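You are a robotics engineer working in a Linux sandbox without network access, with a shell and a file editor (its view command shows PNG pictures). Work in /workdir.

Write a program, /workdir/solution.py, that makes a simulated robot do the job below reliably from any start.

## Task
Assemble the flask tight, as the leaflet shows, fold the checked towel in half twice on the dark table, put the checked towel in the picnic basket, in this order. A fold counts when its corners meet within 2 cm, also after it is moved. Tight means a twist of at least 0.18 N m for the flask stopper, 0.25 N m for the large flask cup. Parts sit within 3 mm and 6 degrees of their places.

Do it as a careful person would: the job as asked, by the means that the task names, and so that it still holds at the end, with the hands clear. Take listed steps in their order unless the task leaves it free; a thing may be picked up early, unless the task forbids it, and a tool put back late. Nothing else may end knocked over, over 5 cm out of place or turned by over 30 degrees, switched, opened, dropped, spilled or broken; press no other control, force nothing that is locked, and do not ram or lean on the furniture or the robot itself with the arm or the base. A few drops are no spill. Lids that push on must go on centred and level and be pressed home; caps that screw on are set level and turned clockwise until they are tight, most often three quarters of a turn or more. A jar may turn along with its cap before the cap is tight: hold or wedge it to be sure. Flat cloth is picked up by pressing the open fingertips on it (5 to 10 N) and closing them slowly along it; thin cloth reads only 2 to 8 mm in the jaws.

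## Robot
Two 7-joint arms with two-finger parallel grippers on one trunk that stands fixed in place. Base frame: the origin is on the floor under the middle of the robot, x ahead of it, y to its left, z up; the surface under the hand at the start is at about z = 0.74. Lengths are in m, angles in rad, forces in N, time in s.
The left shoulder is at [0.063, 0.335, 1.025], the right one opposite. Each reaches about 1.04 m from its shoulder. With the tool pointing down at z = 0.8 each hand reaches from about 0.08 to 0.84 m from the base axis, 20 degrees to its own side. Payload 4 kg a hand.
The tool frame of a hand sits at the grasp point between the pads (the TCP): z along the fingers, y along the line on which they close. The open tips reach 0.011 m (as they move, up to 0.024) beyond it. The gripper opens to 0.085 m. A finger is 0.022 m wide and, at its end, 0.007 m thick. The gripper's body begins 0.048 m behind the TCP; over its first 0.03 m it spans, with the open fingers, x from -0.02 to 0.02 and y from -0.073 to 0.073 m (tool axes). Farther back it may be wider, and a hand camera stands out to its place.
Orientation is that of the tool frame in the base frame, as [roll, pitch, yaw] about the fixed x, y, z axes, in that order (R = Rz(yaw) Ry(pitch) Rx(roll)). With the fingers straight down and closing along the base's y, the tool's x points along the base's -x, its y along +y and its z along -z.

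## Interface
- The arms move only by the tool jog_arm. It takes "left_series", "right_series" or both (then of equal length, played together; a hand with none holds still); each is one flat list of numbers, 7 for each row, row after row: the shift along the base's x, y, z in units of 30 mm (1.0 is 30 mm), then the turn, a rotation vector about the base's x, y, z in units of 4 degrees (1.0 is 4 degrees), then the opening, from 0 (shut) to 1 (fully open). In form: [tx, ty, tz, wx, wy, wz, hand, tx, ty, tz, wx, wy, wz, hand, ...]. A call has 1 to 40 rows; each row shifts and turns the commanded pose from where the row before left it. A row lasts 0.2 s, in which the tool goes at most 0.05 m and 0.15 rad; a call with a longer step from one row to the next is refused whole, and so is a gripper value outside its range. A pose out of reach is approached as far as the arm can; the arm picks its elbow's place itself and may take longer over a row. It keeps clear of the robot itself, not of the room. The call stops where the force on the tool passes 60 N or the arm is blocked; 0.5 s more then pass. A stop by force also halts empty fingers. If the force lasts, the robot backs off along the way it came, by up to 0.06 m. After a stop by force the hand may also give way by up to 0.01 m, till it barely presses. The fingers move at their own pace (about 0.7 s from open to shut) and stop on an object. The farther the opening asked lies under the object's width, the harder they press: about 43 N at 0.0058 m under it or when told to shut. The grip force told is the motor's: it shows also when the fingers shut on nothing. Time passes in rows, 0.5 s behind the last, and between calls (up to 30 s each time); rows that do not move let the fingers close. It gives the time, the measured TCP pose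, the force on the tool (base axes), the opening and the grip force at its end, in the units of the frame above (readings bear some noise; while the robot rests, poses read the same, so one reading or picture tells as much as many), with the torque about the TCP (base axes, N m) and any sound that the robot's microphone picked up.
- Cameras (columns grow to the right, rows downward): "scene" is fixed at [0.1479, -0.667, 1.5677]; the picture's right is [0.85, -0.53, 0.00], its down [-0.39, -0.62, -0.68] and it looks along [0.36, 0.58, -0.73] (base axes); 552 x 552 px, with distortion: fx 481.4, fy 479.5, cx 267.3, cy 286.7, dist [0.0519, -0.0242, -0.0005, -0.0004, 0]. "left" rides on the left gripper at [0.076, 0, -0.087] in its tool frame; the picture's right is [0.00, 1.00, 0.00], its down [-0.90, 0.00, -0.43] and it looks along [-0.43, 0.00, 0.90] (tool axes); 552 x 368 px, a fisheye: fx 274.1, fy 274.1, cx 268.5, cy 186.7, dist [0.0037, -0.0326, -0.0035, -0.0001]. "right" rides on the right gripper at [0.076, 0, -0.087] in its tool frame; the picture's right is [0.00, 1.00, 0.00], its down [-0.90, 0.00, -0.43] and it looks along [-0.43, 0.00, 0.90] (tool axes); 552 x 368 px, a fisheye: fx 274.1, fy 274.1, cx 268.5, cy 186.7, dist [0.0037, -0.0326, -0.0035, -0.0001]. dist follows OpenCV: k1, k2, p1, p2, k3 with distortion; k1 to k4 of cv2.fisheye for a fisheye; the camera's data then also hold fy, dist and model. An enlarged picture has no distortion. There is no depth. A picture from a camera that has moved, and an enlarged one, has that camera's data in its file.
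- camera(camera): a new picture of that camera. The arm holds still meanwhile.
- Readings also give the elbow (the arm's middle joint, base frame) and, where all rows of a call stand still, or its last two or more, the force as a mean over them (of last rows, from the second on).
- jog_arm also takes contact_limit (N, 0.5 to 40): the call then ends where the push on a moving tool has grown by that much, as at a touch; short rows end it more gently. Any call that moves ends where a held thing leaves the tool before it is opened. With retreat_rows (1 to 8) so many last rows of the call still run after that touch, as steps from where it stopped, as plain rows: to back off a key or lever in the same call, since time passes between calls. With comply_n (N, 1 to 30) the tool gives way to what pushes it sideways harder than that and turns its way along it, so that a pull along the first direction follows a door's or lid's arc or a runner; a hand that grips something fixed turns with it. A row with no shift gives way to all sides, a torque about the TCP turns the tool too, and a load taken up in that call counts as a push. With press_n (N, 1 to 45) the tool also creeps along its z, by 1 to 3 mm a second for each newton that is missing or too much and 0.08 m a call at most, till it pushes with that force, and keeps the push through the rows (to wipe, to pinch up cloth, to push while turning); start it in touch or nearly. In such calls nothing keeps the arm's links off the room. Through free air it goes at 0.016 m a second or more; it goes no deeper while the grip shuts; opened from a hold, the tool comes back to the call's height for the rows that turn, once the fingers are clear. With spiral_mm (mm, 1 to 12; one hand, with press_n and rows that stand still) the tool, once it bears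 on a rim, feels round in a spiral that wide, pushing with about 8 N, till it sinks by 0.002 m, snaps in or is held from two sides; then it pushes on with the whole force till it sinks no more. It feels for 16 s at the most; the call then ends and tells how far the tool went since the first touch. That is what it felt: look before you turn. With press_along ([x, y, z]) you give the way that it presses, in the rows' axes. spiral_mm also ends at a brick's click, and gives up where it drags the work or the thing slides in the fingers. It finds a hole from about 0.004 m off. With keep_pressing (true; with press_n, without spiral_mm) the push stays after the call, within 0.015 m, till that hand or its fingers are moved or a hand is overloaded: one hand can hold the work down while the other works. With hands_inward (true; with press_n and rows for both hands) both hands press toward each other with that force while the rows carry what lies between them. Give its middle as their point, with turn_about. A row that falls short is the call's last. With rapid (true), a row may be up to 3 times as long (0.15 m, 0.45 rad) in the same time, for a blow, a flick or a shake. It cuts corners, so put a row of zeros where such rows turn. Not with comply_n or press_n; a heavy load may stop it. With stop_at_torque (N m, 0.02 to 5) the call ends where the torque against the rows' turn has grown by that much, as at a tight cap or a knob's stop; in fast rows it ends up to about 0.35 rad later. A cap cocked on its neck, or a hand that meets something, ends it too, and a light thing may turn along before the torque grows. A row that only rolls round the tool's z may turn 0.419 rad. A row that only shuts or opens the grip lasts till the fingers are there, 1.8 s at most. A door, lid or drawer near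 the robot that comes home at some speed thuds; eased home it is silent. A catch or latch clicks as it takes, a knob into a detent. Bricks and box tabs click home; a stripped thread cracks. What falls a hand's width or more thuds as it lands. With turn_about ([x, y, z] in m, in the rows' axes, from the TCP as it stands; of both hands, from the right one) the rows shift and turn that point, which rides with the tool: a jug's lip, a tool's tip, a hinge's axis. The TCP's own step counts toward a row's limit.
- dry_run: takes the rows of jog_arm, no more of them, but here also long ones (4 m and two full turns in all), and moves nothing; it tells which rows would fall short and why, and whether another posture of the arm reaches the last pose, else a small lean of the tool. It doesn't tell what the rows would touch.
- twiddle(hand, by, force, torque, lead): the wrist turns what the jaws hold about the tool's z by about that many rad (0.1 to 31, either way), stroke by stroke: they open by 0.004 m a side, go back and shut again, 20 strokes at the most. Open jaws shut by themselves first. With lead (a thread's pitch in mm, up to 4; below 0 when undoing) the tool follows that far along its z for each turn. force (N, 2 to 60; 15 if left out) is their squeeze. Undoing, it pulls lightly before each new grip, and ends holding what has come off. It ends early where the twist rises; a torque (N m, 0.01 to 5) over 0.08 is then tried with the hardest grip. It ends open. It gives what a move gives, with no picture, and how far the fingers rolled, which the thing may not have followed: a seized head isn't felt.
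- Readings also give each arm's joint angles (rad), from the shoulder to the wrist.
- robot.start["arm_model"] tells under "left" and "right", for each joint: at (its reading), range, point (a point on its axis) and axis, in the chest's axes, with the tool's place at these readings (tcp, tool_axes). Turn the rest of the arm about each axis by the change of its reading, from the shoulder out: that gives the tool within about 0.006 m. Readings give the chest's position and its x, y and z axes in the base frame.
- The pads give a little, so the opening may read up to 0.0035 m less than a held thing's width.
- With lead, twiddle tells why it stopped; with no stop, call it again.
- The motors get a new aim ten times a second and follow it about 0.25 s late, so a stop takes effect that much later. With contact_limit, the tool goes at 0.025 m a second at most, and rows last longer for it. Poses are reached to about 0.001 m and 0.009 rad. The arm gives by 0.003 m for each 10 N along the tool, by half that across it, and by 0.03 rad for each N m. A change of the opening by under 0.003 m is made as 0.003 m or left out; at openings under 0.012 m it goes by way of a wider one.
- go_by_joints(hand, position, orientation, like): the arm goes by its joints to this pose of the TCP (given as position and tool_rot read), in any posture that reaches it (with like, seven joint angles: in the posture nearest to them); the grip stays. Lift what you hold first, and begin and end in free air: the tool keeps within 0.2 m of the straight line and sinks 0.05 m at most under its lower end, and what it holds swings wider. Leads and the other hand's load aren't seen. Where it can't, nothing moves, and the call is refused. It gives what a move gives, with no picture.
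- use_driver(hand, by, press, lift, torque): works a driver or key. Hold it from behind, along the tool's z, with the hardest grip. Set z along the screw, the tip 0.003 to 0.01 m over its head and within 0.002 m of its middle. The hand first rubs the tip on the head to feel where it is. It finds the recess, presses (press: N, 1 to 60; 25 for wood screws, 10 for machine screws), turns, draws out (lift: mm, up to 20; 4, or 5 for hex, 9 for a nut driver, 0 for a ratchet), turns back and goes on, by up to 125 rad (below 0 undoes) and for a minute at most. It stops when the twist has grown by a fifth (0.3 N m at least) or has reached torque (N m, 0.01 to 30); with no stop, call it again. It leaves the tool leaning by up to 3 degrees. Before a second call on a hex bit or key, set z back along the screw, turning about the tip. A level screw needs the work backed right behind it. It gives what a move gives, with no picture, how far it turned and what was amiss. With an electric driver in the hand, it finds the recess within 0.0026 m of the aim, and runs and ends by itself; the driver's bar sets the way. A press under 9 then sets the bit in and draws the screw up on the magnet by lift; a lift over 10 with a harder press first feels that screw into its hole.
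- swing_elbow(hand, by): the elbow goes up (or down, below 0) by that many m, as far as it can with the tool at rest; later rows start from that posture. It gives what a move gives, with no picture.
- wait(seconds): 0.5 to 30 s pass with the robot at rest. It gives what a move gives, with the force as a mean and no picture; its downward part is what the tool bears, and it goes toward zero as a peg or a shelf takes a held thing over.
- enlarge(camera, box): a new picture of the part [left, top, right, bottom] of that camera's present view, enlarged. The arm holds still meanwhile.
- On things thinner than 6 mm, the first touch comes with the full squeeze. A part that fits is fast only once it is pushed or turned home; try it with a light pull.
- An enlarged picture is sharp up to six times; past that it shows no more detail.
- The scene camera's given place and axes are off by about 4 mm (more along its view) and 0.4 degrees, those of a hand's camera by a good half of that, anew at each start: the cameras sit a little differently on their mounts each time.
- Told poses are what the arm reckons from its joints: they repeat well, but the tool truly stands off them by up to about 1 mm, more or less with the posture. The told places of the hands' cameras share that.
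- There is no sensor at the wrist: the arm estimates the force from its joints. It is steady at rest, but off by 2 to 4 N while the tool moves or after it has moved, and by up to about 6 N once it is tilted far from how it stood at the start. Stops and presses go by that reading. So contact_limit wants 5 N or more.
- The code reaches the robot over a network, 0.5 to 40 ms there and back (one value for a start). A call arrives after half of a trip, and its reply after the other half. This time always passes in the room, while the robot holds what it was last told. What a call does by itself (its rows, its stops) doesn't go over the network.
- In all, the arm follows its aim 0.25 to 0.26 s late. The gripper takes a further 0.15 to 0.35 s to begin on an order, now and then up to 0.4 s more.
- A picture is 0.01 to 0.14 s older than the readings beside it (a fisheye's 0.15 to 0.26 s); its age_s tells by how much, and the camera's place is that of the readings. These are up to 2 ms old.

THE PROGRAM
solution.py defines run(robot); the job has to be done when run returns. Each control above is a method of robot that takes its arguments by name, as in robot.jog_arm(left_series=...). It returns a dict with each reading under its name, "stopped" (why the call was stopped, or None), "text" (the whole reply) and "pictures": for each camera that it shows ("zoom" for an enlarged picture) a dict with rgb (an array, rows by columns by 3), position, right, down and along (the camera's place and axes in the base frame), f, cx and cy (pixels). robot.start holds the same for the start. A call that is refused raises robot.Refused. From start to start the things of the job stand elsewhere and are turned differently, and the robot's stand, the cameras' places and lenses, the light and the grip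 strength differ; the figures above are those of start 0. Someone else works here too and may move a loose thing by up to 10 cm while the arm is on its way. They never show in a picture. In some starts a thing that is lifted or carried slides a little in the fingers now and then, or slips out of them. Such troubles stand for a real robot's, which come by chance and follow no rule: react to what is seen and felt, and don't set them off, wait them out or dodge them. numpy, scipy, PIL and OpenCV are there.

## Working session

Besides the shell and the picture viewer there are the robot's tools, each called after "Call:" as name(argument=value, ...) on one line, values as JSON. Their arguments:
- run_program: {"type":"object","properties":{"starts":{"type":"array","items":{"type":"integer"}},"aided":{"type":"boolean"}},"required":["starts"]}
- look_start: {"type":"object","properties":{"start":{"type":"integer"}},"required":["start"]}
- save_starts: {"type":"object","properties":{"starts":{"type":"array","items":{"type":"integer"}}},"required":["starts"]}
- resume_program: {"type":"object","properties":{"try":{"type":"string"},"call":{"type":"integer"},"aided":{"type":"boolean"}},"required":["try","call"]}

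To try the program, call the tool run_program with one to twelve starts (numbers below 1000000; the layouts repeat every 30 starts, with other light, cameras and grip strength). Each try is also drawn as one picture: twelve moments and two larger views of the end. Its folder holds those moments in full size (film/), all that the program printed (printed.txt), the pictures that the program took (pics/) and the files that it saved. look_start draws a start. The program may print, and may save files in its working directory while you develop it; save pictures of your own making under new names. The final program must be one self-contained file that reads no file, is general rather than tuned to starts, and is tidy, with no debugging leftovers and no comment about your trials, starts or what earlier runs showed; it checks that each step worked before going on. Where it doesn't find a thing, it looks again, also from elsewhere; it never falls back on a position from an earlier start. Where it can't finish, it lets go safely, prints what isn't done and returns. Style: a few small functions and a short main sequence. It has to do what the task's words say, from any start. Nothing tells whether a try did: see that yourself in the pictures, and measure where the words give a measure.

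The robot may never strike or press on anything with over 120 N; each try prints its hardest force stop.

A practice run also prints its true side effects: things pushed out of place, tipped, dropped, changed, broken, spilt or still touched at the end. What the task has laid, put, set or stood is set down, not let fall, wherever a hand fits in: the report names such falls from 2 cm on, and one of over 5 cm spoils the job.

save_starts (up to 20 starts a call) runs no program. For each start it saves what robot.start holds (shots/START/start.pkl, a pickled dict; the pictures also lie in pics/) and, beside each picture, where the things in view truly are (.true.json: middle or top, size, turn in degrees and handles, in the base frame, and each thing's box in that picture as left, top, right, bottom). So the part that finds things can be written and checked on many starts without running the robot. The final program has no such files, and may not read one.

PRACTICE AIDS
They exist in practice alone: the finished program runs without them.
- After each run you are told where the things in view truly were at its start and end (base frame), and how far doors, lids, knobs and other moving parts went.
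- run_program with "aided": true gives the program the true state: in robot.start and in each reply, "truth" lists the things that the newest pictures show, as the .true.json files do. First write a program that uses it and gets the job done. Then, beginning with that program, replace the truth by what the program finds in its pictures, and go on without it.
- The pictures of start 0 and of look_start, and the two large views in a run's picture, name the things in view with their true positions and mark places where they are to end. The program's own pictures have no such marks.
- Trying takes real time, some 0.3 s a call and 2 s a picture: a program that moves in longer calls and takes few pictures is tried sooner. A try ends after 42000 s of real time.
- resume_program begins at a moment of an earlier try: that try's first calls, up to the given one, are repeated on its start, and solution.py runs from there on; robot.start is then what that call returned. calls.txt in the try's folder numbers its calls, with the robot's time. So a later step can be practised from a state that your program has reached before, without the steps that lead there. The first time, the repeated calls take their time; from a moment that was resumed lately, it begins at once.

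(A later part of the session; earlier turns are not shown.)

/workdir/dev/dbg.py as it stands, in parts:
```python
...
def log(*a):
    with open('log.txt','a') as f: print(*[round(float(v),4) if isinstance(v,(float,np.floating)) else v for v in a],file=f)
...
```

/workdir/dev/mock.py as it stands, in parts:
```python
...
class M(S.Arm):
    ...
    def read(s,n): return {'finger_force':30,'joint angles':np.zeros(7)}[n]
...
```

Call:
run_program(starts=[60,61,65,69,70,72,77,79,81,82,87,89], aided=true)

```text
start 60: the program ran to its end; ended at 2372 s after 1192 calls; force stops 0; side effects: none; picture: runs/078_start60/film.png
truly, at the start (base frame, m): tea flask middle [0.455, 0.419, 0.821], turned 79.0 degrees; cork sleeve middle [0.827, 0.21, 0.77], turned 154.0 degrees; grip band middle [0.553, 0.471, 0.749], turned -159.0 degrees; shoulder ring middle [0.58, 0.103, 0.745], turned -107.0 degrees; leaf infuser middle [0.772, 0.399, 0.765], turned -30.0 degrees; stopper seal middle [0.671, 0.438, 0.746], turned -28.0 degrees; small flask cup middle [0.574, 0.295, 0.764], turned -39.0 degrees; flask stopper middle [0.437, 0.157, 0.751], turned 141.0 degrees; large flask cup middle [0.476, 0.258, 0.771], turned -36.0 degrees; checked towel middle [0.52, -0.082, 0.762], its own corners [[0.526, -0.019, 0.741], [0.616, -0.112, 0.78], [0.513, -0.101, 0.795], [0.446, 0.011, 0.741]], 22% lying open; dark table top [0.63, 0.46, 0.74], turned -90.0 degrees; picnic basket top [0.552, -0.383, 0.745], turned -97.0 degrees; yellow vented lid middle [0.465, 0.64, 0.75], turned -90.0 degrees; red airlock middle [0.68, 0.593, 0.778], turned -90.0 degrees; airlock bell middle [0.56, 0.65, 0.755], turned -90.0 degrees; flask leaflet middle [0.811, -0.099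, 0.883], turned -88.0 degrees
truly, at the end (base frame, m): tea flask middle [0.505, 0.476, 0.821], turned 32.0 degrees; cork sleeve middle [0.505, 0.475, 0.8], turned 160.0 degrees; grip band middle [0.505, 0.476, 0.839], turned -166.0 degrees; shoulder ring middle [0.505, 0.476, 0.875], turned -115.0 degrees; large flask cup middle [0.505, 0.476, 0.911], turned 135.0 degrees; checked towel middle [0.56, -0.395, 0.749], its own corners [[0.659, -0.323, 0.747], [0.661, -0.33, 0.752], [0.677, -0.336, 0.746], [0.66, -0.36, 0.746]], 27% lying open; dark table top [0.63, 0.46, 0.74], turned -90.0 degrees; picnic basket top [0.552, -0.383, 0.745], turned -97.0 degrees; picnic basket middle [0.552, -0.383, 0.767], turned -97.0 degrees; yellow vented lid middle [0.465, 0.64, 0.75], turned -90.0 degrees; airlock bell middle [0.56, 0.65, 0.755], turned -90.0 degrees; red vented lid middle [0.465, 0.715, 0.75], turned -90.0 degrees; red airlock middle [0.68, 0.593, 0.778], turned -90.0 degrees
the second fold came out askew; beginning the towel anew
the towel did not follow both hands; trying again
the second fold came out askew; beginning the towel anew
the second fold came out askew; beginning the towel anew

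start 61: the program ran to its end; ended at 2356 s after 1201 calls; force stops 0; side effects: none; picture: runs/078_start61/film.png
truly, at the start (base frame, m): tea flask middle [0.44, 0.211, 0.821], turned 138.0 degrees; cork sleeve middle [0.559, 0.097, 0.77], turned 79.0 degrees; grip band middle [0.665, 0.183, 0.749], turned 174.0 degrees; shoulder ring middle [0.39, 0.114, 0.745], turned 108.0 degrees; leaf infuser middle [0.386, -0.065, 0.765], turned -173.0 degrees; stopper seal middle [0.5, -0.141, 0.746], turned 47.0 degrees; small flask cup middle [0.373, -0.194, 0.764], turned -40.0 degrees; flask stopper middle [0.64, -0.054, 0.751], turned 54.0 degrees; large flask cup middle [0.544, -0.048, 0.771], turned 141.0 degrees; checked towel middle [0.413, -0.38, 0.762], its own corners [[0.421, -0.325, 0.741], [0.503, -0.482, 0.748], [0.432, -0.397, 0.789], [0.371, -0.274, 0.741]], 27% lying open; dark table top [0.53, 0.16, 0.74], turned -90.0 degrees; picnic basket top [0.5, -0.69, 0.745], turned -90.0 degrees; flask leaflet middle [0.714, -0.353, 0.883], turned -89.0 degrees; red airlock middle [0.58, 0.293, 0.778], turned -90.0 degrees; picnic basket middle [0.5, -0.69, 0.767], turned -90.0 degrees; blue airlock middle [0.58, 0.355, 0.778], turned -90.0 degrees
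truly, at the end (base frame, m): tea flask middle [0.67, 0.385, 0.821], turned 137.0 degrees; cork sleeve middle [0.67, 0.385, 0.8], turned 110.0 degrees; grip band middle [0.67, 0.385, 0.839], turned -162.0 degrees; shoulder ring middle [0.67, 0.385, 0.875], turned 124.0 degrees; large flask cup middle [0.67, 0.385, 0.911], turned -26.0 degrees; checked towel middle [0.493, -0.692, 0.749], its own corners [[0.591, -0.777, 0.755], [0.585, -0.745, 0.757], [0.599, -0.755, 0.75], [0.558, -0.743, 0.746]], 27% lying open; dark table top [0.53, 0.16, 0.74], turned -90.0 degrees; picnic basket top [0.5, -0.69, 0.745], turned -90.0 degrees; airlock bell middle [0.46, 0.49, 0.755], turned -90.0 degrees; airlock bell middle [0.46, 0.42, 0.755], turned -90.0 degrees; blue vented lid middle [0.365, 0.49, 0.75], turned -90.0 degrees; red vented lid middle [0.365, 0.415, 0.75], turned -90.0 degrees; yellow airlock middle [0.58, 0.417, 0.778], turned -90.0 degrees; airlock bell middle [0.46, 0.35, 0.755], turned -90.0 degrees; blue airlock middle [0.58, 0.355, 0.778], turned -90.0 degrees; yellow vented lid middle [0.365, 0.34, 0.75], turned -90.0 degrees
the towel does not lie folded in the basket; beginning the towel anew
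the second fold came out askew; beginning the towel anew

start 65: the program ran to its end; ended at 4038 s after 1956 calls; force stops 0; side effects: none; picture: runs/078_start65/film.png
truly, at the start (base frame, m): tea flask middle [0.534, 0.405, 0.821], turned -8.0 degrees; cork sleeve middle [0.585, 0.504, 0.77], turned -12.0 degrees; grip band middle [0.622, 0.143, 0.749], turned 65.0 degrees; shoulder ring middle [0.427, 0.197, 0.745], turned 148.0 degrees; leaf infuser middle [0.373, 0.299, 0.765], turned -19.0 degrees; stopper seal middle [0.422, 0.514, 0.746], turned -91.0 degrees; small flask cup middle [0.521, 0.198, 0.764], turned 144.0 degrees; flask stopper middle [0.553, 0.302, 0.751], turned 146.0 degrees; large flask cup middle [0.665, 0.379, 0.771], turned 161.0 degrees; checked towel middle [0.468, -0.068, 0.761], its own corners [[0.465, -0.03, 0.741], [0.571, -0.124, 0.749], [0.481, -0.083, 0.791], [0.399, 0.047, 0.741]], 25% lying open; picnic basket top [0.579, -0.356, 0.745], turned -95.0 degrees; red airlock middle [0.63, 0.643, 0.778], turned -90.0 degrees; yellow vented lid middle [0.415, 0.69, 0.75], turned -90.0 degrees; airlock bell middle [0.51, 0.7, 0.755], turned -90.0 degrees; blue airlock middle [0.63, 0.705, 0.778], turned -90.0 degrees
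truly, at the end (base frame, m): tea flask middle [0.535, 0.521, 0.821], turned -6.0 degrees; cork sleeve middle [0.535, 0.522, 0.8], turned -5.0 degrees; grip band middle [0.535, 0.522, 0.839], turned -116.0 degrees; shoulder ring middle [0.534, 0.521, 0.875], turned 176.0 degrees; large flask cup middle [0.535, 0.521, 0.911], turned -14.0 degrees; checked towel middle [0.59, -0.365, 0.749], its own corners [[0.699, -0.305, 0.763], [0.698, -0.294, 0.75], [0.697, -0.292, 0.75], [0.68, -0.298, 0.764]], 26% lying open; dark table top [0.58, 0.51, 0.74], turned -90.0 degrees; picnic basket top [0.579, -0.356, 0.745], turned -95.0 degrees; picnic basket middle [0.579, -0.356, 0.767], turned -95.0 degrees
the towel does not lie folded in the basket; beginning the towel anew
the towel did not follow both hands; trying again
the first fold came out askew; beginning the towel anew
the second fold came out askew; beginning the towel anew
the ridge of the second fold came out double; beginning the towel anew
the second fold came out askew; beginning the towel anew
the second fold came out askew; beginning the towel anew
the second fold came out askew; beginning the towel anew
the towel does not lie folded in the basket; beginning the towel anew
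Not done: fold the towel, put it in the basket (the towel kept coming out askew).

start 69: the program ran to its end; ended at 172 s after 118 calls; force stops 0; side effects: none; picture: runs/078_start69/film.png
truly, at the start (base frame, m): tea flask middle [0.755, 0.295, 0.821], turned 164.0 degrees; cork sleeve middle [0.644, 0.451, 0.77], turned -117.0 degrees; grip band middle [0.453, 0.292, 0.749], turned -87.0 degrees; shoulder ring middle [0.481, 0.078, 0.745], turned 1.0 degrees; leaf infuser middle [0.556, -0.004, 0.765], turned -19.0 degrees; stopper seal middle [0.473, 0.384, 0.746], turned 42.0 degrees; small flask cup middle [0.574, 0.334, 0.764], turned -129.0 degrees; flask stopper middle [0.544, 0.22, 0.751], turned 132.0 degrees; large flask cup middle [0.597, 0.106, 0.771], turned 83.0 degrees; checked towel middle [0.528, -0.172, 0.763], its own corners [[0.547, -0.108, 0.741], [0.615, -0.27, 0.776], [0.547, -0.176, 0.793], [0.495, -0.063, 0.741]], 25% lying open; dark table top [0.58, 0.41, 0.74], turned -90.0 degrees; picnic basket top [0.564, -0.42, 0.745], turned -90.0 degrees; flask leaflet middle [0.762, -0.076, 0.883], turned -90.0 degrees; red airlock middle [0.63, 0.543, 0.778], turned -90.0 degrees; yellow vented lid middle [0.415, 0.59, 0.75], turned -90.0 degrees; airlock bell middle [0.51, 0.6, 0.755], turned -90.0 degrees
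truly, at the end (base frame, m): tea flask middle [0.755, 0.295, 0.821], turned 164.0 degrees; cork sleeve middle [0.644, 0.451, 0.77], turned -117.0 degrees; grip band middle [0.453, 0.292, 0.749], turned -87.0 degrees; shoulder ring middle [0.481, 0.078, 0.745], turned 1.0 degrees; leaf infuser middle [0.556, -0.004, 0.765], turned -19.0 degrees; stopper seal middle [0.473, 0.384, 0.746], turned 42.0 degrees; small flask cup middle [0.574, 0.334, 0.764], turned -129.0 degrees; flask stopper middle [0.544, 0.22, 0.751], turned 132.0 degrees; large flask cup middle [0.597, 0.106, 0.771], turned 83.0 degrees; checked towel middle [0.528, -0.172, 0.763], its own corners [[0.547, -0.108, 0.741], [0.615, -0.27, 0.776], [0.547, -0.176, 0.793], [0.495, -0.063, 0.741]], 25% lying open; dark table top [0.58, 0.41, 0.74], turned -90.0 degrees; picnic basket top [0.564, -0.42, 0.745], turned -90.0 degrees; red airlock middle [0.63, 0.543, 0.778], turned -90.0 degrees; blue airlock middle [0.63, 0.605, 0.778], turned -90.0 degrees; yellow airlock middle [0.63, 0.667, 0.778], turned -90.0 degrees; drying block middle [0.63, 0.605, 0.753], turned -90.0 degrees
Not done: assemble the flask, fold the towel, put it in the basket (the tea flask is nowhere to be seen).

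start 70: the program ran to its end; ended at 2735 s after 1380 calls; force stops 0; side effects: none; picture: runs/078_start70/film.png
truly, at the start (base frame, m): tea flask middle [0.381, 0.576, 0.821], turned -138.0 degrees; cork sleeve middle [0.571, 0.578, 0.77], turned -44.0 degrees; grip band middle [0.655, 0.423, 0.749], turned 121.0 degrees; shoulder ring middle [0.45, 0.469, 0.745], turned -96.0 degrees; leaf infuser middle [0.7, 0.544, 0.765], turned -175.0 degrees; stopper seal middle [0.468, 0.6, 0.746], turned 11.0 degrees; small flask cup middle [0.573, 0.494, 0.764], turned 87.0 degrees; flask stopper middle [0.57, 0.21, 0.751], turned 7.0 degrees; large flask cup middle [0.375, 0.381, 0.771], turned 101.0 degrees; checked towel middle [0.473, 0.101, 0.763], its own corners [[0.474, 0.151, 0.741], [0.536, 0.076, 0.778], [0.483, 0.091, 0.795], [0.385, 0.195, 0.741]], 24% lying open; dark table top [0.58, 0.61, 0.74], turned -90.0 degrees; picnic basket top [0.609, -0.241, 0.745], turned -87.0 degrees; flask leaflet middle [0.704, 0.102, 0.883], turned -92.0 degrees; picnic basket middle [0.609, -0.241, 0.767], turned -87.0 degrees
truly, at the end (base frame, m): tea flask middle [0.504, 0.626, 0.821], turned -152.0 degrees; cork sleeve middle [0.504, 0.626, 0.8], turned -51.0 degrees; grip band middle [0.504, 0.626, 0.839], turned 146.0 degrees; shoulder ring middle [0.504, 0.626, 0.875], turned -90.0 degrees; large flask cup middle [0.504, 0.626, 0.911], turned -102.0 degrees; checked towel middle [0.606, -0.243, 0.75], its own corners [[0.713, -0.172, 0.763], [0.7, -0.169, 0.748], [0.712, -0.173, 0.748], [0.712, -0.177, 0.749]], 25% lying open; dark table top [0.58, 0.61, 0.74], turned -90.0 degrees; picnic basket top [0.611, -0.241, 0.745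], turned -88.0 degrees
the jaws missed a layer of the towel; beginning the towel anew
the second fold came out askew; beginning the towel anew
the ridge of the second fold came out double; beginning the towel anew
the second fold came out askew; beginning the towel anew

start 72: the program ran to its end; ended at 426 s after 304 calls; force stops 0; side effects: none; picture: runs/078_start72/film.png
truly, at the start (base frame, m): tea flask middle [0.564, 0.301, 0.821], turned 52.0 degrees; cork sleeve middle [0.536, 0.502, 0.77], turned 9.0 degrees; grip band middle [0.666, 0.397, 0.749], turned -152.0 degrees; shoulder ring middle [0.424, 0.451, 0.745], turned -61.0 degrees; leaf infuser middle [0.556, 0.219, 0.765], turned 48.0 degrees; stopper seal middle [0.455, 0.242, 0.746], turned 55.0 degrees; small flask cup middle [0.383, 0.142, 0.764], turned -137.0 degrees; flask stopper middle [0.516, 0.382, 0.751], turned -104.0 degrees; large flask cup middle [0.477, 0.112, 0.771], turned -2.0 degrees; checked towel middle [0.414, -0.094, 0.763], its own corners [[0.407, -0.053, 0.741], [0.509, -0.171, 0.785], [0.422, -0.101, 0.806], [0.326, 0.011, 0.741]], 25% lying open; dark table top [0.53, 0.46, 0.74], turned -90.0 degrees; picnic basket top [0.495, -0.382, 0.745], turned -83.0 degrees; flask leaflet middle [0.701, 0.002, 0.883], turned -90.0 degrees; picnic basket middle [0.495, -0.382, 0.767], turned -83.0 degrees; red airlock middle [0.58, 0.593, 0.778], turned -90.0 degrees
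truly, at the end (base frame, m): 
the left arm was stopped on its way; trying again
the left arm was stopped on its way; trying again
the fingers met something beside the flask stopper; trying again
Not done: assemble the flask, fold the towel, put it in the basket (the tea flask is nowhere to be seen).

start 77: the program ran to its end; ended at 1925 s after 1013 calls; force stops 0; side effects: none; picture: runs/078_start77/film.png
truly, at the start (base frame, m): tea flask middle [0.514, -0.006, 0.821], turned -78.0 degrees; cork sleeve middle [0.386, 0.451, 0.77], turned 150.0 degrees; grip band middle [0.595, 0.31, 0.749], turned -57.0 degrees; shoulder ring middle [0.531, 0.112, 0.745], turned 73.0 degrees; leaf infuser middle [0.687, 0.191, 0.765], turned -102.0 degrees; stopper seal middle [0.313, 0.267, 0.746], turned 115.0 degrees; small flask cup middle [0.537, 0.222, 0.764], turned 0.0 degrees; flask stopper middle [0.399, 0.183, 0.751], turned -17.0 degrees; large flask cup middle [0.458, 0.346, 0.771], turned 149.0 degrees; checked towel middle [0.487, -0.207, 0.764], its own corners [[0.494, -0.179, 0.741], [0.558, -0.321, 0.745], [0.483, -0.218, 0.814], [0.444, -0.081, 0.741]], 26% lying open; dark table top [0.53, 0.36, 0.74], turned -90.0 degrees; picnic basket top [0.441, -0.488, 0.745], turned -86.0 degrees; flask leaflet middle [0.713, -0.164, 0.883], turned -89.0 degrees
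truly, at the end (base frame, m): tea flask middle [0.67, 0.475, 0.821], turned -73.0 degrees; cork sleeve middle [0.67, 0.475, 0.8], turned -134.0 degrees; grip band middle [0.67, 0.475, 0.839], turned -42.0 degrees; shoulder ring middle [0.67, 0.475, 0.875], turned 70.0 degrees; large flask cup middle [0.67, 0.475, 0.911], turned -56.0 degrees; checked towel middle [0.448, -0.49, 0.749], its own corners [[0.544, -0.403, 0.748], [0.545, -0.407, 0.753], [0.541, -0.402, 0.755], [0.532, -0.404, 0.747]], 26% lying open; dark table top [0.53, 0.36, 0.74], turned -90.0 degrees; picnic basket top [0.441, -0.488, 0.745], turned -86.0 degrees; picnic basket middle [0.441, -0.488, 0.767], turned -86.0 degrees; airlock bell middle [0.46, 0.55, 0.755], turned -90.0 degrees; red airlock middle [0.58, 0.493, 0.778], turned -90.0 degrees; yellow vented lid middle [0.365, 0.54, 0.75], turned -90.0 degrees; blue airlock middle [0.58, 0.555, 0.778], turned -90.0 degrees; airlock bell middle [0.46, 0.62, 0.755], turned -90.0 degrees; red vented lid middle [0.365, 0.615, 0.75], turned -90.0 degrees; yellow airlock middle [0.58, 0.617, 0.778], turned -90.0 degrees
the flask stopper slid in the fingers; trying again
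the towel does not lie folded in the basket; beginning the towel anew
the towel does not lie folded in the basket; beginning the towel anew

start 79: the program ran to its end; ended at 5517 s after 2571 calls; force stops 0; side effects: none; picture: runs/078_start79/film.png
truly, at the start (base frame, m): tea flask middle [0.487, 0.413, 0.821], turned 30.0 degrees; cork sleeve middle [0.514, 0.315, 0.77], turned 24.0 degrees; grip band middle [0.643, 0.377, 0.749], turned -122.0 degrees; shoulder ring middle [0.668, 0.251, 0.745], turned -30.0 degrees; leaf infuser middle [0.31, 0.01, 0.765], turned 172.0 degrees; stopper seal middle [0.508, 0.104, 0.746], turned 13.0 degrees; small flask cup middle [0.532, 0.03, 0.764], turned 139.0 degrees; flask stopper middle [0.343, 0.18, 0.751], turned -2.0 degrees; large flask cup middle [0.477, 0.2, 0.771], turned 90.0 degrees; checked towel middle [0.45, -0.216, 0.763], its own corners [[0.463, -0.171, 0.741], [0.532, -0.266, 0.775], [0.451, -0.222, 0.798], [0.401, -0.108, 0.741]], 24% lying open; dark table top [0.53, 0.36, 0.74], turned -90.0 degrees; picnic basket top [0.537, -0.42, 0.745], turned -86.0 degrees; flask leaflet middle [0.662, -0.059, 0.883], turned -90.0 degrees; red airlock middle [0.58, 0.493, 0.778], turned -90.0 degrees
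truly, at the end (base frame, m): tea flask middle [0.491, 0.477, 0.821], turned 37.0 degrees; cork sleeve middle [0.491, 0.477, 0.8], turned 84.0 degrees; grip band middle [0.491, 0.477, 0.839], turned -109.0 degrees; shoulder ring middle [0.49, 0.477, 0.875], turned 1.0 degrees; large flask cup middle [0.491, 0.477, 0.911], turned -34.0 degrees; checked towel middle [0.408, 0.036, 0.743], its own corners [[0.307, -0.04, 0.741], [0.34, -0.064, 0.741], [0.309, -0.043, 0.741], [0.305, -0.025, 0.742]], 28% lying open; dark table top [0.53, 0.36, 0.74], turned -90.0 degrees; picnic basket top [0.537, -0.421, 0.745], turned -86.0 degrees; flask leaflet middle [0.662, -0.059, 0.883], turned -90.0 degrees
the left arm was stopped on its way; trying again
the ridge of the second fold came out double; beginning the towel anew
the first fold came out askew; beginning the towel anew
the first fold came out askew; beginning the towel anew
the jaws missed a layer of the towel; beginning the towel anew
the towel does not lie folded in the basket; beginning the towel anew
the towel did not follow both hands; trying again
the first fold came out askew; beginning the towel anew
the first fold came out askew; beginning the towel anew
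the second fold came out askew; beginning the towel anew
Not done: fold the towel, put it in the basket (the towel kept coming out askew).

start 81: the program ran to its end; ended at 1568 s after 814 calls; force stops 0; side effects: none; picture: runs/078_start81/film.png
truly, at the start (base frame, m): tea flask middle [0.706, -0.241, 0.821], turned 68.0 degrees; cork sleeve middle [0.659, -0.045, 0.77], turned 108.0 degrees; grip band middle [0.606, -0.37, 0.749], turned 127.0 degrees; shoulder ring middle [0.545, -0.215, 0.745], turned -152.0 degrees; leaf infuser middle [0.581, 0.064, 0.765], turned -137.0 degrees; stopper seal middle [0.597, -0.137, 0.746], turned -46.0 degrees; small flask cup middle [0.422, 0.036, 0.764], turned -177.0 degrees; flask stopper middle [0.462, -0.341, 0.751], turned 5.0 degrees; large flask cup middle [0.491, -0.037, 0.771], turned 13.0 degrees; checked towel middle [0.465, -0.547, 0.763], its own corners [[0.482, -0.486, 0.741], [0.564, -0.601, 0.792], [0.47, -0.572, 0.803], [0.427, -0.438, 0.741]], 25% lying open; dark table top [0.58, 0.01, 0.74], turned -90.0 degrees; picnic basket top [0.528, -0.856, 0.745], turned -90.0 degrees; flask leaflet middle [0.759, -0.511, 0.883], turned -90.0 degrees; red airlock middle [0.63, 0.143, 0.778], turned -90.0 degrees; yellow vented lid middle [0.415, 0.19, 0.75], turned -90.0 degrees; airlock bell middle [0.51, 0.2, 0.755], turned -90.0 degrees
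truly, at the end (base frame, m): tea flask middle [0.582, 0.342, 0.821], turned 26.0 degrees; cork sleeve middle [0.583, 0.342, 0.8], turned 139.0 degrees; grip band middle [0.583, 0.342, 0.839], turned -124.0 degrees; shoulder ring middle [0.582, 0.342, 0.875], turned -140.0 degrees; large flask cup middle [0.582, 0.342, 0.911], turned -154.0 degrees; checked towel middle [0.541, -0.851, 0.749], its own corners [[0.633, -0.938, 0.753], [0.648, -0.915, 0.752], [0.656, -0.912, 0.754], [0.656, -0.909, 0.749]], 27% lying open; dark table top [0.58, 0.01, 0.74], turned -90.0 degrees; picnic basket top [0.528, -0.856, 0.745], turned -90.0 degrees; bottle stand middle [0.52, 0.54, 0.755], turned -90.0 degrees; blue vented lid middle [0.415, 0.34, 0.75], turned -90.0 degrees; airlock bell middle [0.51, 0.34, 0.755], turned -90.0 degrees; red vented lid middle [0.415, 0.265, 0.75], turned -90.0 degrees; airlock bell middle [0.51, 0.27, 0.755], turned -90.0 degrees; flask leaflet middle [0.759, -0.511, 0.883], turned -90.0 degrees; fermenting leaflet middle [0.754, 0.54, 0.88], turned -90.0 degrees
the flask stopper slid in the fingers; trying again
the hands were stopped on their way to the towel; trying again

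start 82: the program ran to its end; ended at 4198 s after 2045 calls; force stops 0; side effects: none; picture: runs/078_start82/film.png
truly, at the start (base frame, m): tea flask middle [0.511, 0.04, 0.821], turned 51.0 degrees; cork sleeve middle [0.673, 0.335, 0.77], turned 95.0 degrees; grip band middle [0.848, 0.136, 0.749], turned 159.0 degrees; shoulder ring middle [0.672, 0.21, 0.745], turned 57.0 degrees; leaf infuser middle [0.518, 0.306, 0.765], turned -73.0 degrees; stopper seal middle [0.467, 0.226, 0.746], turned -147.0 degrees; small flask cup middle [0.776, 0.05, 0.764], turned -139.0 degrees; flask stopper middle [0.558, 0.214, 0.751], turned -28.0 degrees; large flask cup middle [0.675, 0.041, 0.771], turned -152.0 degrees; checked towel middle [0.601, -0.244, 0.762], its own corners [[0.595, -0.181, 0.741], [0.718, -0.317, 0.741], [0.614, -0.255, 0.797], [0.53, -0.156, 0.741]], 25% lying open; dark table top [0.68, 0.31, 0.74], turned -90.0 degrees; picnic basket top [0.592, -0.452, 0.745], turned -95.0 degrees; picnic basket middle [0.592, -0.452, 0.767], turned -95.0 degrees
truly, at the end (base frame, m): tea flask middle [0.82, 0.476, 0.821], turned 73.0 degrees; cork sleeve middle [0.819, 0.476, 0.8], turned 105.0 degrees; grip band middle [0.819, 0.476, 0.839], turned -46.0 degrees; shoulder ring middle [0.819, 0.476, 0.875], turned 55.0 degrees; large flask cup middle [0.82, 0.476, 0.911], turned 44.0 degrees; checked towel middle [0.597, -0.461, 0.75], its own corners [[0.71, -0.4, 0.757], [0.709, -0.407, 0.753], [0.689, -0.383, 0.746], [0.691, -0.39, 0.754]], 26% lying open; dark table top [0.68, 0.31, 0.74], turned -90.0 degrees; picnic basket top [0.592, -0.452, 0.745], turned -95.0 degrees; picnic basket middle [0.592, -0.452, 0.767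], turned -95.0 degrees
the fingers missed the grip band; trying again
the second fold came out askew; beginning the towel anew
the towel did not follow both hands; trying again
the towel did not follow both hands; trying again
the second fold came out askew; beginning the towel anew
the towel does not lie folded in the basket; beginning the towel anew
the towel does not lie folded in the basket; beginning the towel anew
the first fold came out askew; beginning the towel anew
the second fold came out askew; beginning the towel anew
the towel did not follow both hands; trying again
the towel does not lie folded in the basket; beginning the towel anew
the towel does not lie folded in the basket; beginning the towel anew
Not done: fold the towel, put it in the basket (the towel kept coming out askew).

start 87: the program ran to its end; ended at 4669 s after 2302 calls; force stops 0; side effects: none; picture: runs/078_start87/film.png
truly, at the start (base frame, m): tea flask middle [0.813, 0.266, 0.821], turned 76.0 degrees; cork sleeve middle [0.435, 0.329, 0.77], turned -69.0 degrees; grip band middle [0.589, 0.125, 0.749], turned 62.0 degrees; shoulder ring middle [0.651, 0.224, 0.745], turned -152.0 degrees; leaf infuser middle [0.421, 0.144, 0.765], turned -66.0 degrees; stopper seal middle [0.556, 0.47, 0.746], turned 156.0 degrees; small flask cup middle [0.683, 0.363, 0.764], turned 53.0 degrees; flask stopper middle [0.517, 0.237, 0.751], turned -102.0 degrees; large flask cup middle [0.778, 0.441, 0.771], turned 13.0 degrees; checked towel middle [0.565, -0.089, 0.764], its own corners [[0.571, -0.02, 0.741], [0.663, -0.098, 0.765], [0.574, -0.092, 0.807], [0.473, 0.01, 0.741]], 24% lying open; dark table top [0.63, 0.46, 0.74], turned -90.0 degrees;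 picnic basket top [0.547, -0.406, 0.745], turned -96.0 degrees; flask leaflet middle [0.763, -0.061, 0.883], turned -89.0 degrees
truly, at the end (base frame, m): tea flask middle [0.566, 0.475, 0.821], turned 67.0 degrees; cork sleeve middle [0.566, 0.475, 0.8], turned -8.0 degrees; grip band middle [0.566, 0.475, 0.839], turned 105.0 degrees; shoulder ring middle [0.566, 0.475, 0.875], turned 124.0 degrees; large flask cup middle [0.566, 0.475, 0.911], turned -136.0 degrees; checked towel middle [0.545, -0.409, 0.749], its own corners [[0.655, -0.346, 0.756], [0.65, -0.346, 0.746], [0.656, -0.346, 0.748], [0.658, -0.349, 0.748]], 26% lying open; dark table top [0.63, 0.46, 0.74], turned -90.0 degrees; picnic basket top [0.547, -0.406, 0.745], turned -96.0 degrees; picnic basket middle [0.547, -0.406, 0.767], turned -96.0 degrees
the fingers missed the grip band; trying again
the hands were stopped on their way to the towel; trying again
the ridge of the second fold came out double; beginning the towel anew
the first fold came out askew; beginning the towel anew
the jaws missed a layer of the towel; beginning the towel anew
the first fold came out askew; beginning the towel anew
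the ridge of the second fold came out double; beginning the towel anew
the first fold came out askew; beginning the towel anew
the first fold came out askew; beginning the towel anew
the towel does not lie folded in the basket; beginning the towel anew
Not done: fold the towel, put it in the basket (the towel kept coming out askew).

start 89: the program ran to its end; ended at 484 s after 312 calls; force stops 4, the hardest at 92 N; side effects: none; picture: runs/078_start89/film.png
truly, at the start (base frame, m): tea flask middle [0.539, -0.053, 0.821], turned -166.0 degrees; cork sleeve middle [0.582, 0.069, 0.77], turned -106.0 degrees; grip band middle [0.282, 0.222, 0.749], turned 81.0 degrees; shoulder ring middle [0.572, 0.21, 0.745], turned -8.0 degrees; leaf infuser middle [0.48, 0.101, 0.765], turned 62.0 degrees; stopper seal middle [0.489, -0.178, 0.746], turned 41.0 degrees; small flask cup middle [0.339, -0.15, 0.764], turned 10.0 degrees; flask stopper middle [0.653, 0.144, 0.751], turned -77.0 degrees; large flask cup middle [0.403, 0.09, 0.771], turned 106.0 degrees; checked towel middle [0.39, -0.349, 0.763], its own corners [[0.41, -0.282, 0.741], [0.461, -0.457, 0.741], [0.375, -0.369, 0.815], [0.358, -0.236, 0.741]], 26% lying open; dark table top [0.48, 0.21, 0.74], turned -90.0 degrees; picnic basket top [0.426, -0.602, 0.745], turned -90.0 degrees; flask leaflet middle [0.664, -0.315, 0.883], turned -90.0 degrees; picnic basket middle [0.426, -0.602, 0.767], turned -90.0 degrees
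truly, at the end (base frame, m): tea flask middle [0.355, 0.254, 0.821], turned 122.0 degrees; cork sleeve middle [0.354, 0.253, 0.8], turned -172.0 degrees; grip band middle [0.354, 0.253, 0.839], turned -87.0 degrees; shoulder ring middle [0.354, 0.254, 0.875], turned -84.0 degrees; leaf infuser middle [0.355, 0.254, 0.885], turned -20.0 degrees; stopper seal middle [0.355, 0.254, 0.913], turned -16.0 degrees; small flask cup middle [0.339, -0.15, 0.764], turned 10.0 degrees; flask stopper middle [0.355, 0.254, 0.927], turned -120.0 degrees; large flask cup middle [0.403, 0.09, 0.771], turned 106.0 degrees; checked towel middle [0.39, -0.349, 0.763], its own corners [[0.41, -0.282, 0.741], [0.461, -0.457, 0.741], [0.375, -0.369, 0.815], [0.358, -0.236, 0.741]], 26% lying open; dark table top [0.48, 0.21, 0.74], turned -90.0 degrees; picnic basket top [0.426, -0.602, 0.745], turned -90.0 degrees; yellow vented lid middle [0.315, 0.39, 0.75], turned -90.0 degrees; airlock bell middle [0.41, 0.4, 0.755], turned -90.0 degrees; red airlock middle [0.53, 0.343, 0.778], turned -90.0 degrees; blue airlock middle [0.53, 0.405, 0.778], turned -90.0 degrees
the left arm was stopped on its way; trying again
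the flask stopper did not go on; trying again
the flask stopper did not go on; trying again
the left arm was stopped on its way; trying again
the left arm was stopped on its way; trying again
the left arm was stopped on its way; trying again
the left arm was stopped on its way; trying again
Not done: assemble the flask, fold the towel, put it in the basket (mount kept going wrong).
```

```bash
cd /workdir; for s in 69 72 89; do echo == $s; grep -v "^ *>" runs/078_start$s/log.txt | grep -v "^first\|twiddle\|^    {" | cut -c1-170 | awk '!/^examine|^measure/ || NR<14' | tail -34; done
```

```text
== 69
layout 9 [0.58, 0.41]
builder left
measure tea flask 0.162 [0.0074 0.0088] c 0.0778 u 0.7013 r 0 true (array([56.4, 31.8]), 0)
measure tea flask 0.162 [-0.0031 -0.0001] c 0.4485 u 0.2289 r 0 true (array([-2.1,  4.9]), 0)
measure tea flask 0.162 [-0.0089  0.0089] c 0.025 u 0.6689 r 0 true (array([-45.9, 113.9]), 0)
measure tea flask 0.162 [ 0.0074 -0.009 ] c 0.0804 u 0.6597 r 0 true (array([-23.6, -16. ]), 0)
measure tea flask 0.162 [0.0009 0.0002] c 0.4735 u 0.1952 r 0 true (array([-2.1,  5.2]), 0)
measure tea flask 0.162 [ 0.0068 -0.0049] c 0.1042 u 0.6656 r 0 true (array([  59.8, -121.9]), 0)
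measure tea flask 0.162 [0.006 0.001] c 0.0704 u 0.646 r 0 true (array([ 61., 134.]), 0)
examine tea flask 0.1322 [0.7983 0.2471] 1.5708 5.348 [(np.float32(0.13), 1.6)] {'centre': [0.755, 0.295, 0.821], 'yaw': 164.0, 'tilt': 0, 'foot_top_z': [0.74, 0.902]}
measure tea flask 0.162 [-0.002  -0.0008] c 0.4774 u 0.1924 r 0 true (array([-2. ,  5.2]), 0)
examine tea flask 0.1224 [0.8026 0.25  ] 1.5708 5.4058 [(np.float32(0.12), 1.6)] {'centre': [0.755, 0.295, 0.821], 'yaw': 164.0, 'tilt': 0, 'foot_top_z': [0.74, 0.902]}
measure tea flask 0.162 [0.0009 0.0002] c 0.4822 u 0.1879 r 0 true (array([-2.1,  5.2]), 0)
FAILED the tea flask is nowhere to be seen
  end l t 166.6 [0.7543 0.5433 0.9881] [-0.   0.2  0. ] F [0.0, -0.3, -0.3] T [0.15, -0.09, 0.02] op 0.0851 0.0
  end r t 166.6 [ 0.42   -0.4785  1.1199] [0.  0.1 0. ] F [1.6, -0.2, 0.3] T [-0.15, 0.42, 0.09] op 0.0851 0.1
   !! 170.3 ['left hand out of reach, approached as far as the arm can: row 3 (row 3: joint 4 at its end (1 is at the shoulder); short by 0.023 ']
== 72
mounted cork sleeve 135.6
  picked grip band l t 148.1 [0.6666 0.3964 0.7661] [0.15 0.   0.  ] F [0.6, -1.2, 0.8] T [0.07, 0.15, -0.08] op 0.0611 38.5
   !! 151.0 ['stopped in row 6 (left hand): the held thing left the tool; the commanded pose is now the measured one']
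MISHAP the left arm was stopped on its way
  mishap l t 151.0 [0.5919 0.4224 0.8311] [ 0.25 -0.01 -0.  ] F [1.0, -0.5, 0.9] T [-0.19, 0.09, -0.18] op 0.0425 1.3
  mishap r t 151.0 [ 0.4198 -0.4784  1.1199] [0.  0.1 0. ] F [-0.1, 1.0, -0.1] T [-0.07, 0.05, -0.01] op 0.0853 0.1
  picked grip band l t 173.7 [0.6416 0.4021 0.7665] [0.15 0.   0.  ] F [-0.1, 0.8, 1.7] T [-0.48, -0.08, -0.09] op 0.0608 38.7
slip [0. 0.]
over seat 0.0001 True
mounted grip band 195.4
  picked shoulder ring l t 207.9 [0.4248 0.451  0.7614] [-0.  0.  0.] F [1.3, 0.9, 2.5] T [-0.18, 0.16, -0.13] op 0.0564 38.5
slip [0.  0.3]
over seat 0.0 True
mounted shoulder ring 224.0
  picked leaf infuser l t 237.2 [0.5565 0.2191 0.8077] [0.6 0.  0. ] F [0.5, -0.1, 1.7] T [-0.14, 0.07, -0.13] op 0.0341 38.5
slip [ 0.  -0.6]
over seat -0.0002 True
mounted leaf infuser 257.7
  picked stopper seal l t 269.8 [0.4551 0.2425 0.7673] [-0.15  0.    0.  ] F [0.6, -0.9, 2.2] T [-0.05, 0.01, -0.08] op 0.0347 39.1
slip [-0.3  0. ]
over seat -0.0008 True
mounted stopper seal 287.9
  picked flask stopper l t 298.4 [0.5166 0.3822 0.7738] [0.15 0.   0.  ] F [0.5, 1.1, 0.0] T [-0.19, -0.02, -0.08] op 0.0347 38.3
   !! 302.2 ['stopped in row 12 (left hand): the held thing left the tool; the commanded pose is now the measured one']
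MISHAP the left arm was stopped on its way
  mishap l t 302.2 [0.3715 0.4777 0.9789] [ 0.46  0.   -0.  ] F [0.8, -1.6, 0.9] T [0.08, 0.06, -0.01] op 0.0236 0.2
  mishap r t 302.2 [ 0.4196 -0.4786  1.12  ] [0.  0.1 0. ] F [-0.9, 0.6, 0.6] T [-0.01, -0.15, 0.0] op 0.0853 0.0
  picked tea flask l t 328.5 [0.3711 0.5632 0.935 ] [0.6 0.  0. ] F [0.6, -0.1, 1.0] T [-0.19, 0.03, -0.16] op 0.0341 38.5
MISHAP the fingers met something beside the flask stopper
  mishap l t 350.4 [0.3477 0.5059 0.812 ] [ 1.23  0.08 -0.02] F [-0.1, -0.9, 6.9] T [0.33, -0.12, -0.06] op 0.0567 0.0
  mishap r t 350.4 [ 0.4196 -0.4788  1.1198] [0.  0.1 0. ] F [-1.3, -0.5, 0.4] T [0.19, -0.18, 0.06] op 0.0853 0.0
FAILED the tea flask is nowhere to be seen
  end l t 420.9 [0.4097 0.1207 1.0175] [-0.45  0.    0.  ] F [0.4, 0.9, 1.6] T [-0.41, 0.07, -0.21] op 0.0567 0.1
  end r t 420.9 [ 0.4199 -0.4784  1.1198] [0.  0.1 0. ] F [-0.2, -0.3, 0.4] T [0.06, -0.06, 0.0] op 0.0853 0.1
== 89
slip [0.6 0. ]
over seat 0.0055 True
  spiral l t 409.4 [0.4441 0.2899 0.956 ] [-0.11  0.01  0.01] F [0.2, 2.0, 8.9] T [-0.2, -0.42, 0.02] op 0.0343 33.5
over seat 0.0049 True
MISHAP the flask stopper did not go on
  mishap l t 411.4 [0.4452 0.2897 0.9743] [-0.1   0.01  0.01] F [-1.8, 1.3, -1.7] T [-0.15, -0.26, -0.15] op 0.0343 34.0
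  mishap r t 411.4 [ 0.4208 -0.4795  1.1202] [0.  0.1 0. ] F [1.6, 1.2, -0.7] T [-0.19, 0.12, -0.1] op 0.0772 0.0
  picked flask stopper l t 438.7 [0.489  0.1899 0.7752] [-0.3  0.   0. ] F [-2.9, 2.0, -1.1] T [-0.37, -0.47, -0.04] op 0.0343 33.6
slip [0.3 0. ]
over seat 0.0032 True
  spiral l t 468.3 [0.4446 0.2877 0.9541] [-0.13  0.01  0.  ] F [1.4, 1.0, 6.6] T [-0.24, -0.6, -0.09] op 0.0343 33.6
over seat 0.0031 True
MISHAP the flask stopper did not go on
  mishap l t 470.2 [0.4422 0.2877 0.9739] [-0.12  0.01  0.01] F [-1.2, 1.9, -5.2] T [-0.41, -0.22, -0.12] op 0.0343 33.9
  mishap r t 470.2 [ 0.4208 -0.4795  1.1201] [0.  0.1 0. ] F [1.3, -0.7, -0.3] T [0.1, 0.06, -0.02] op 0.0772 0.0
   !! 474.0 ['stopped in row 17 (left hand): the force on the tool passed its limit at 60 N (the readings are from after the stop); the commande']
MISHAP the left arm was stopped on its way
  mishap l t 474.0 [0.3485 0.253  0.9406] [-1.81 -0.   -0.01] F [-0.8, 2.6, -1.8] T [-0.22, -0.17, 0.0] op 0.0339 33.9
  mishap r t 474.0 [ 0.4208 -0.4795  1.1201] [0.  0.1 0. ] F [-0.6, -0.7, 0.1] T [0.22, -0.19, 0.01] op 0.0772 0.0
   !! 475.3 ['stopped in row 4 (left hand): the force on the tool passed its limit at 88 N (the readings are from after the stop); the commanded']
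MISHAP the left arm was stopped on its way
  mishap l t 475.3 [0.3502 0.2518 0.9422] [-1.88 -0.01 -0.01] F [1.3, 1.9, -3.6] T [-0.34, -0.19, -0.01] op 0.0343 34.2
  mishap r t 475.3 [ 0.4206 -0.4795  1.12  ] [0.  0.1 0. ] F [0.1, 0.2, -0.6] T [0.06, -0.01, 0.01] op 0.0772 0.0
   !! 476.5 ['stopped in row 4 (left hand): the force on the tool passed its limit at 86 N (the readings are from after the stop); the commanded']
MISHAP the left arm was stopped on its way
  mishap l t 476.5 [0.3496 0.2505 0.9422] [-1.92 -0.02 -0.  ] F [0.5, 1.5, -2.9] T [-0.32, -0.34, -0.02] op 0.0343 34.0
  mishap r t 476.5 [ 0.4207 -0.4793  1.1201] [0.  0.1 0. ] F [0.6, 0.2, -1.5] T [0.04, 0.05, -0.05] op 0.0772 0.0
   !! 477.5 ['stopped in row 3 (left hand): the force on the tool passed its limit at 92 N (the readings are from after the stop); the commanded']
MISHAP the left arm was stopped on its way
  mishap l t 477.5 [0.3541 0.25   0.9402] [-1.92 -0.03 -0.01] F [-1.9, 1.1, 2.8] T [-0.1, -0.37, 0.0] op 0.0343 33.6
  mishap r t 477.5 [ 0.4207 -0.4798  1.1201] [0.  0.1 0. ] F [0.1, -1.8, -0.4] T [0.28, -0.12, 0.04] op 0.0772 0.0
FAILED mount kept going wrong
  end l t 477.5 [0.3541 0.25   0.9402] [-1.92 -0.03 -0.01] F [-1.9, 1.1, 2.8] T [-0.1, -0.37, 0.0] op 0.0343 33.6
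  end r t 477.5 [ 0.4207 -0.4798  1.1201] [0.  0.1 0. ] F [0.1, -1.8, -0.4] T [0.28, -0.12, 0.04] op 0.0772 0.0
```

```bash
cd /workdir && ls -l --time-style=full-iso solution.py runs/077_start61/log.txt | awk '{print $6,$7,$9}'; for d in runs/078_start*; do echo -n "$d "; stat -c '%y' $d/survey.pkl $d/log.txt $d/film.png | cut -c6-19 | tr '\n' ' '; grep -o "real [0-9]*" $d/log.txt | tail -1; echo; done | grep -v '^$'; df -h /workdir | tail -1; nproc; uptime
```

```text
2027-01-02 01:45:32.825957157 runs/077_start61/log.txt
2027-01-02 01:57:23.870711843 solution.py
runs/078_start60 01-02 01:59:34 01-02 04:02:12 01-01 00:00:00 real 7426
runs/078_start61 01-02 01:59:09 01-02 03:49:21 01-01 00:00:00 real 6684
runs/078_start65 01-02 01:59:06 01-02 06:18:28 01-01 00:00:00 real 15632
runs/078_start69 01-02 01:59:01 01-02 02:02:01 01-01 00:00:00 
runs/078_start70 01-02 01:59:09 01-02 04:24:17 01-01 00:00:00 real 8781
runs/078_start72 01-02 01:59:05 01-02 02:07:33 01-01 00:00:00 
runs/078_start77 01-02 01:59:26 01-02 03:35:12 01-01 00:00:00 real 5813
runs/078_start79 01-02 01:59:30 01-02 07:24:58 01-01 00:00:00 real 19596
runs/078_start81 01-02 01:59:35 01-02 03:05:13 01-01 00:00:00 real 4006
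runs/078_start82 01-02 01:59:33 01-02 06:24:07 01-01 00:00:00 real 15941
runs/078_start87 01-02 01:59:32 01-02 06:35:07 01-01 00:00:00 real 16601
runs/078_start89 01-02 01:59:05 01-02 02:09:55 01-01 00:00:00 
/dev/vda        252G  9.3G   72G  12% /
2
 21:11:39 up 1 day, 18:09,  0 users,  load average: 0.01, 0.02, 0.00
```

```bash
cd /workdir && cat > dev/att.py <<'E'
# one line per towel attempt
import sys,re,glob,json,numpy as np
def corners(l): return np.array(json.loads(re.search(r'(\[\[.*?\]\])',l)[1]))
def attempts(d):
    L=open(d+'/log.txt').read().split('\n'); A=[]; cur=[]
    for l in L:
        if l.startswith('parked'): cur=[]
        cur.append(l)
        if l.startswith('REDO'): A.append(cur); cur=[]
    if any('SIGHT' in l for l in cur): A.append(cur)
    return A
def gap(c): d=c[:,None]-c; return np.linalg.norm(d[...,:2],axis=-1).max(),np.linalg.norm(d,axis=-1).max()
if __name__=='__main__':
  for d in sorted(glob.glob('runs/%s_start*'%sys.argv[1])):
    for k,a in enumerate(attempts(d)):
        out=[]; n=0; s=None; res=0
        for l in a:
            if l.startswith('SIGHT'):
                s=int(l.split()[1]); n+=res==0; miss=re.search(r'miss (\[.*?\])',l)[1].replace(' ','')
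            if l.startswith('RESULT'):
                c=corners(l); res+=1
                if res==1: out.append('s%d F1 %.0f/%.0f'%(s,np.linalg.norm((c[0]-c[3])[:2]),np.linalg.norm((c[1]-c[2])[:2])))
                else: out.append(['','','F2','laid','end'][res]+' %.0f/%.0f'%gap(c))
            m=re.match(r'\s+fits \[\s*([-\d.]+)\s+([-\d.]+)\s*\] ([\d.]+)',l)
            if m: out.append('(%.0f,%.0f,%.2f)'%(1000*float(m[1]),1000*float(m[2]),float(m[3])))
            if l.strip().startswith('clamped'): out.append('c'+'|'.join(re.findall(r'([\d.]+)/',l)))
            if l.startswith('REDO'): out.append('X '+l[9:24])
        print(d[-2:],k,'n%d'%(n-1),*out)
E
python3 dev/att.py 078
```

```text
60 0 n7 s7 F1 4/7 (5,12,1.01) c10.8|4.0 F2 30/31 (5,21,1.06) X second fold cam
60 1 n10 s19 F1 8/4 (4,12,1.01) c3.2|2.9 F2 42/42 (21,11,1.08) X second fold cam
60 2 n6 s27 F1 6/7 (4,12,1.01) c3.2|4.3 F2 31/32 (17,10,1.07) X second fold cam
60 3 n12 s41 F1 24/8 (3,17,1.01) c3.2|2.9 F2 39/39 (12,0,0.99) c4.8 laid 41/43 end 37/37 (8,21,1.01)
61 0 n5 s5 F1 6/2 (4,6,1.00) c3.6|3.2 F2 25/30 (1,8,1.00) c4.7 laid 91/92 end 103/105 (39,4,1.12) X towel does not 
61 1 n13 s21 F1 13/18 (1,9,0.99) c3.6|3.2 F2 57/57 (10,33,1.10) X second fold cam
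61 2 n12 s35 F1 8/23 (4,8,1.00) c4.0|3.2 F2 31/31 (3,8,1.00) c4.7 laid 40/47 end 47/48 (13,11,1.05)
65 0 n10 s10 F1 9/4 (3,17,1.01) c3.2|3.2 F2 18/18 (3,11,1.01) c6.1 laid 17/28 end 15/15 (14,-3,0.93) X towel does not 
65 1 n9 s22 F1 6/2 (3,25,1.01) X first fold came
65 2 n7 s30 F1 4/4 (3,21,1.02) c3.2|3.6 F2 30/30 (15,5,1.04) X second fold cam
65 3 n11 s43 F1 6/4 (3,21,1.00) c4.4|10.1 X ridge of the se
65 4 n4 s48 F1 5/7 (2,15,1.02) c5.3|3.6 F2 43/46 (19,6,1.07) X second fold cam
65 5 n8 s58 F1 2/8 (3,21,1.01) c3.2|3.6 F2 26/27 (12,8,1.04) X second fold cam
65 6 n12 s72 F1 9/10 (3,19,1.02) c3.2|2.7 F2 26/26 (14,8,1.06) X second fold cam
65 7 n7 s81 F1 13/6 (2,17,1.00) c4.8|3.2 F2 21/25 (2,11,1.01) c5.7 laid 32/36 end 20/23 (13,-0,0.91) X towel does not 
70 0 n6 s6 F1 4/5 (1,4,0.99) c3.6|4.8 F2 23/23 (6,6,1.02) c3.6 X jaws missed a l
70 1 n15 s23 F1 4/41 (14,14,1.03) c6.7|3.6 F2 50/50 (8,34,1.14) X second fold cam
70 2 n6 s31 F1 9/10 (-1,7,0.97) c3.6|10.0 X ridge of the se
70 3 n6 s38 F1 8/41 (15,12,1.03) c3.2|3.6 F2 46/46 (12,37,1.15) X second fold cam
70 4 n8 s48 F1 4/5 (-0,4,0.99) c2.9|3.2 F2 17/22 (3,4,0.98) c4.0 laid 34/47 end 14/20 (17,4,1.02)
77 0 n5 s5 F1 6/26 (5,6,1.00) c4.5|4.5 F2 23/23 (4,4,0.98) c4.5 laid 22/26 end 22/23 (38,22,1.14) X towel does not 
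77 1 n8 s16 F1 8/19 (5,6,1.00) c3.5|3.5 F2 27/28 (2,6,0.98) c4.8 laid 25/30 end 23/27 (50,1,0.99) X towel does not 
77 2 n6 s25 F1 8/5 (4,4,1.00) c6.1|4.5 F2 13/14 (0,1,0.97) c4.5 laid 9/29 end 13/15 (20,4,0.98)
79 0 n4 s4 F1 5/5 (4,10,1.02) c3.7|8.2 X ridge of the se
79 1 n12 s17 F1 9/37 (14,18,1.04) X first fold came
79 2 n7 s25 F1 36/32 (17,11,1.12) X first fold came
79 3 n23 s49 F1 18/4 (1,8,1.01) c9.5|3.1 F2 46/46 (14,7,0.99) c3.1 X jaws missed a l
79 4 n9 s60 F1 6/9 (5,10,1.01) c3.7|3.1 F2 17/17 (5,5,1.00) c4.1 laid 240/241 end 252/252 X towel does not 
79 5 n19 s82 F1 37/29 (16,16,1.05) X first fold came
79 6 n7 s90 F1 41/6 (17,14,1.04) X first fold came
79 7 n11 s102 F1 11/35 (16,18,1.03) c9.9|4.8 F2 52/52 (4,28,1.08) X second fold cam
81 0 n15 s15 F1 8/3 (2,10,1.01) c3.6|4.1 F2 33/33 (8,3,0.97) c4.1 laid 37/41 end 37/37 (11,20,1.03)
82 0 n4 s4 F1 6/7 (3,8,1.01) c3.1|4.7 F2 39/39 (3,30,1.07) X second fold cam
82 1 n12 s18 F1 6/6 (2,4,0.97) c4.3|3.7 F2 30/31 (4,18,1.04) X second fold cam
82 2 n5 s25 F1 6/6 (2,5,0.99) c3.7|3.7 F2 21/21 (7,5,1.00) c4.0 laid 14/28 end 23/23 (57,31,1.24) X towel does not 
82 3 n11 s39 F1 12/9 (1,4,0.99) c5.3|3.1 F2 27/27 (10,3,0.98) c4.7 laid 26/33 end 26/26 (46,4,1.14) X towel does not 
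82 4 n8 s50 F1 15/79 (26,10,1.07) X first fold came
82 5 n3 s54 F1 3/7 (1,7,0.98) c4.0|2.8 F2 55/55 (13,16,1.07) X second fold cam
82 6 n12 s68 F1 11/15 (0,11,0.98) c3.1|3.7 F2 18/19 (7,-0,0.98) c5.3 laid 15/21 end 21/21 (40,22,1.19) X towel does not 
82 7 n7 s78 F1 8/7 (3,7,1.00) c3.7|4.0 F2 33/34 (13,3,0.99) c5.3 laid 29/45 end 31/32 (57,31,1.26) X towel does not 
87 0 n20 s20 F1 6/10 (5,9,1.00) c3.6|10.9 X ridge of the se
87 1 n8 s29 F1 14/10 (4,26,1.03) X first fold came
87 2 n17 s47 F1 16/5 (4,12,1.01) c3.9|3.6 F2 22/29 (7,10,1.00) c3.6 X jaws missed a l
87 3 n5 s54 F1 18/11 (3,26,1.03) X first fold came
87 4 n11 s66 F1 4/5 (3,23,1.02) c0.0|10.4 X ridge of the se
87 5 n6 s73 F1 8/5 (3,28,1.03) X first fold came
87 6 n9 s83 F1 8/4 (4,26,1.04) X first fold came
87 7 n9 s93 F1 3/4 (6,20,1.03) c3.1|3.1 F2 10/13 (0,16,1.01) c4.7 laid 13/28 end 9/11 (63,10,1.21) X towel does not 
```

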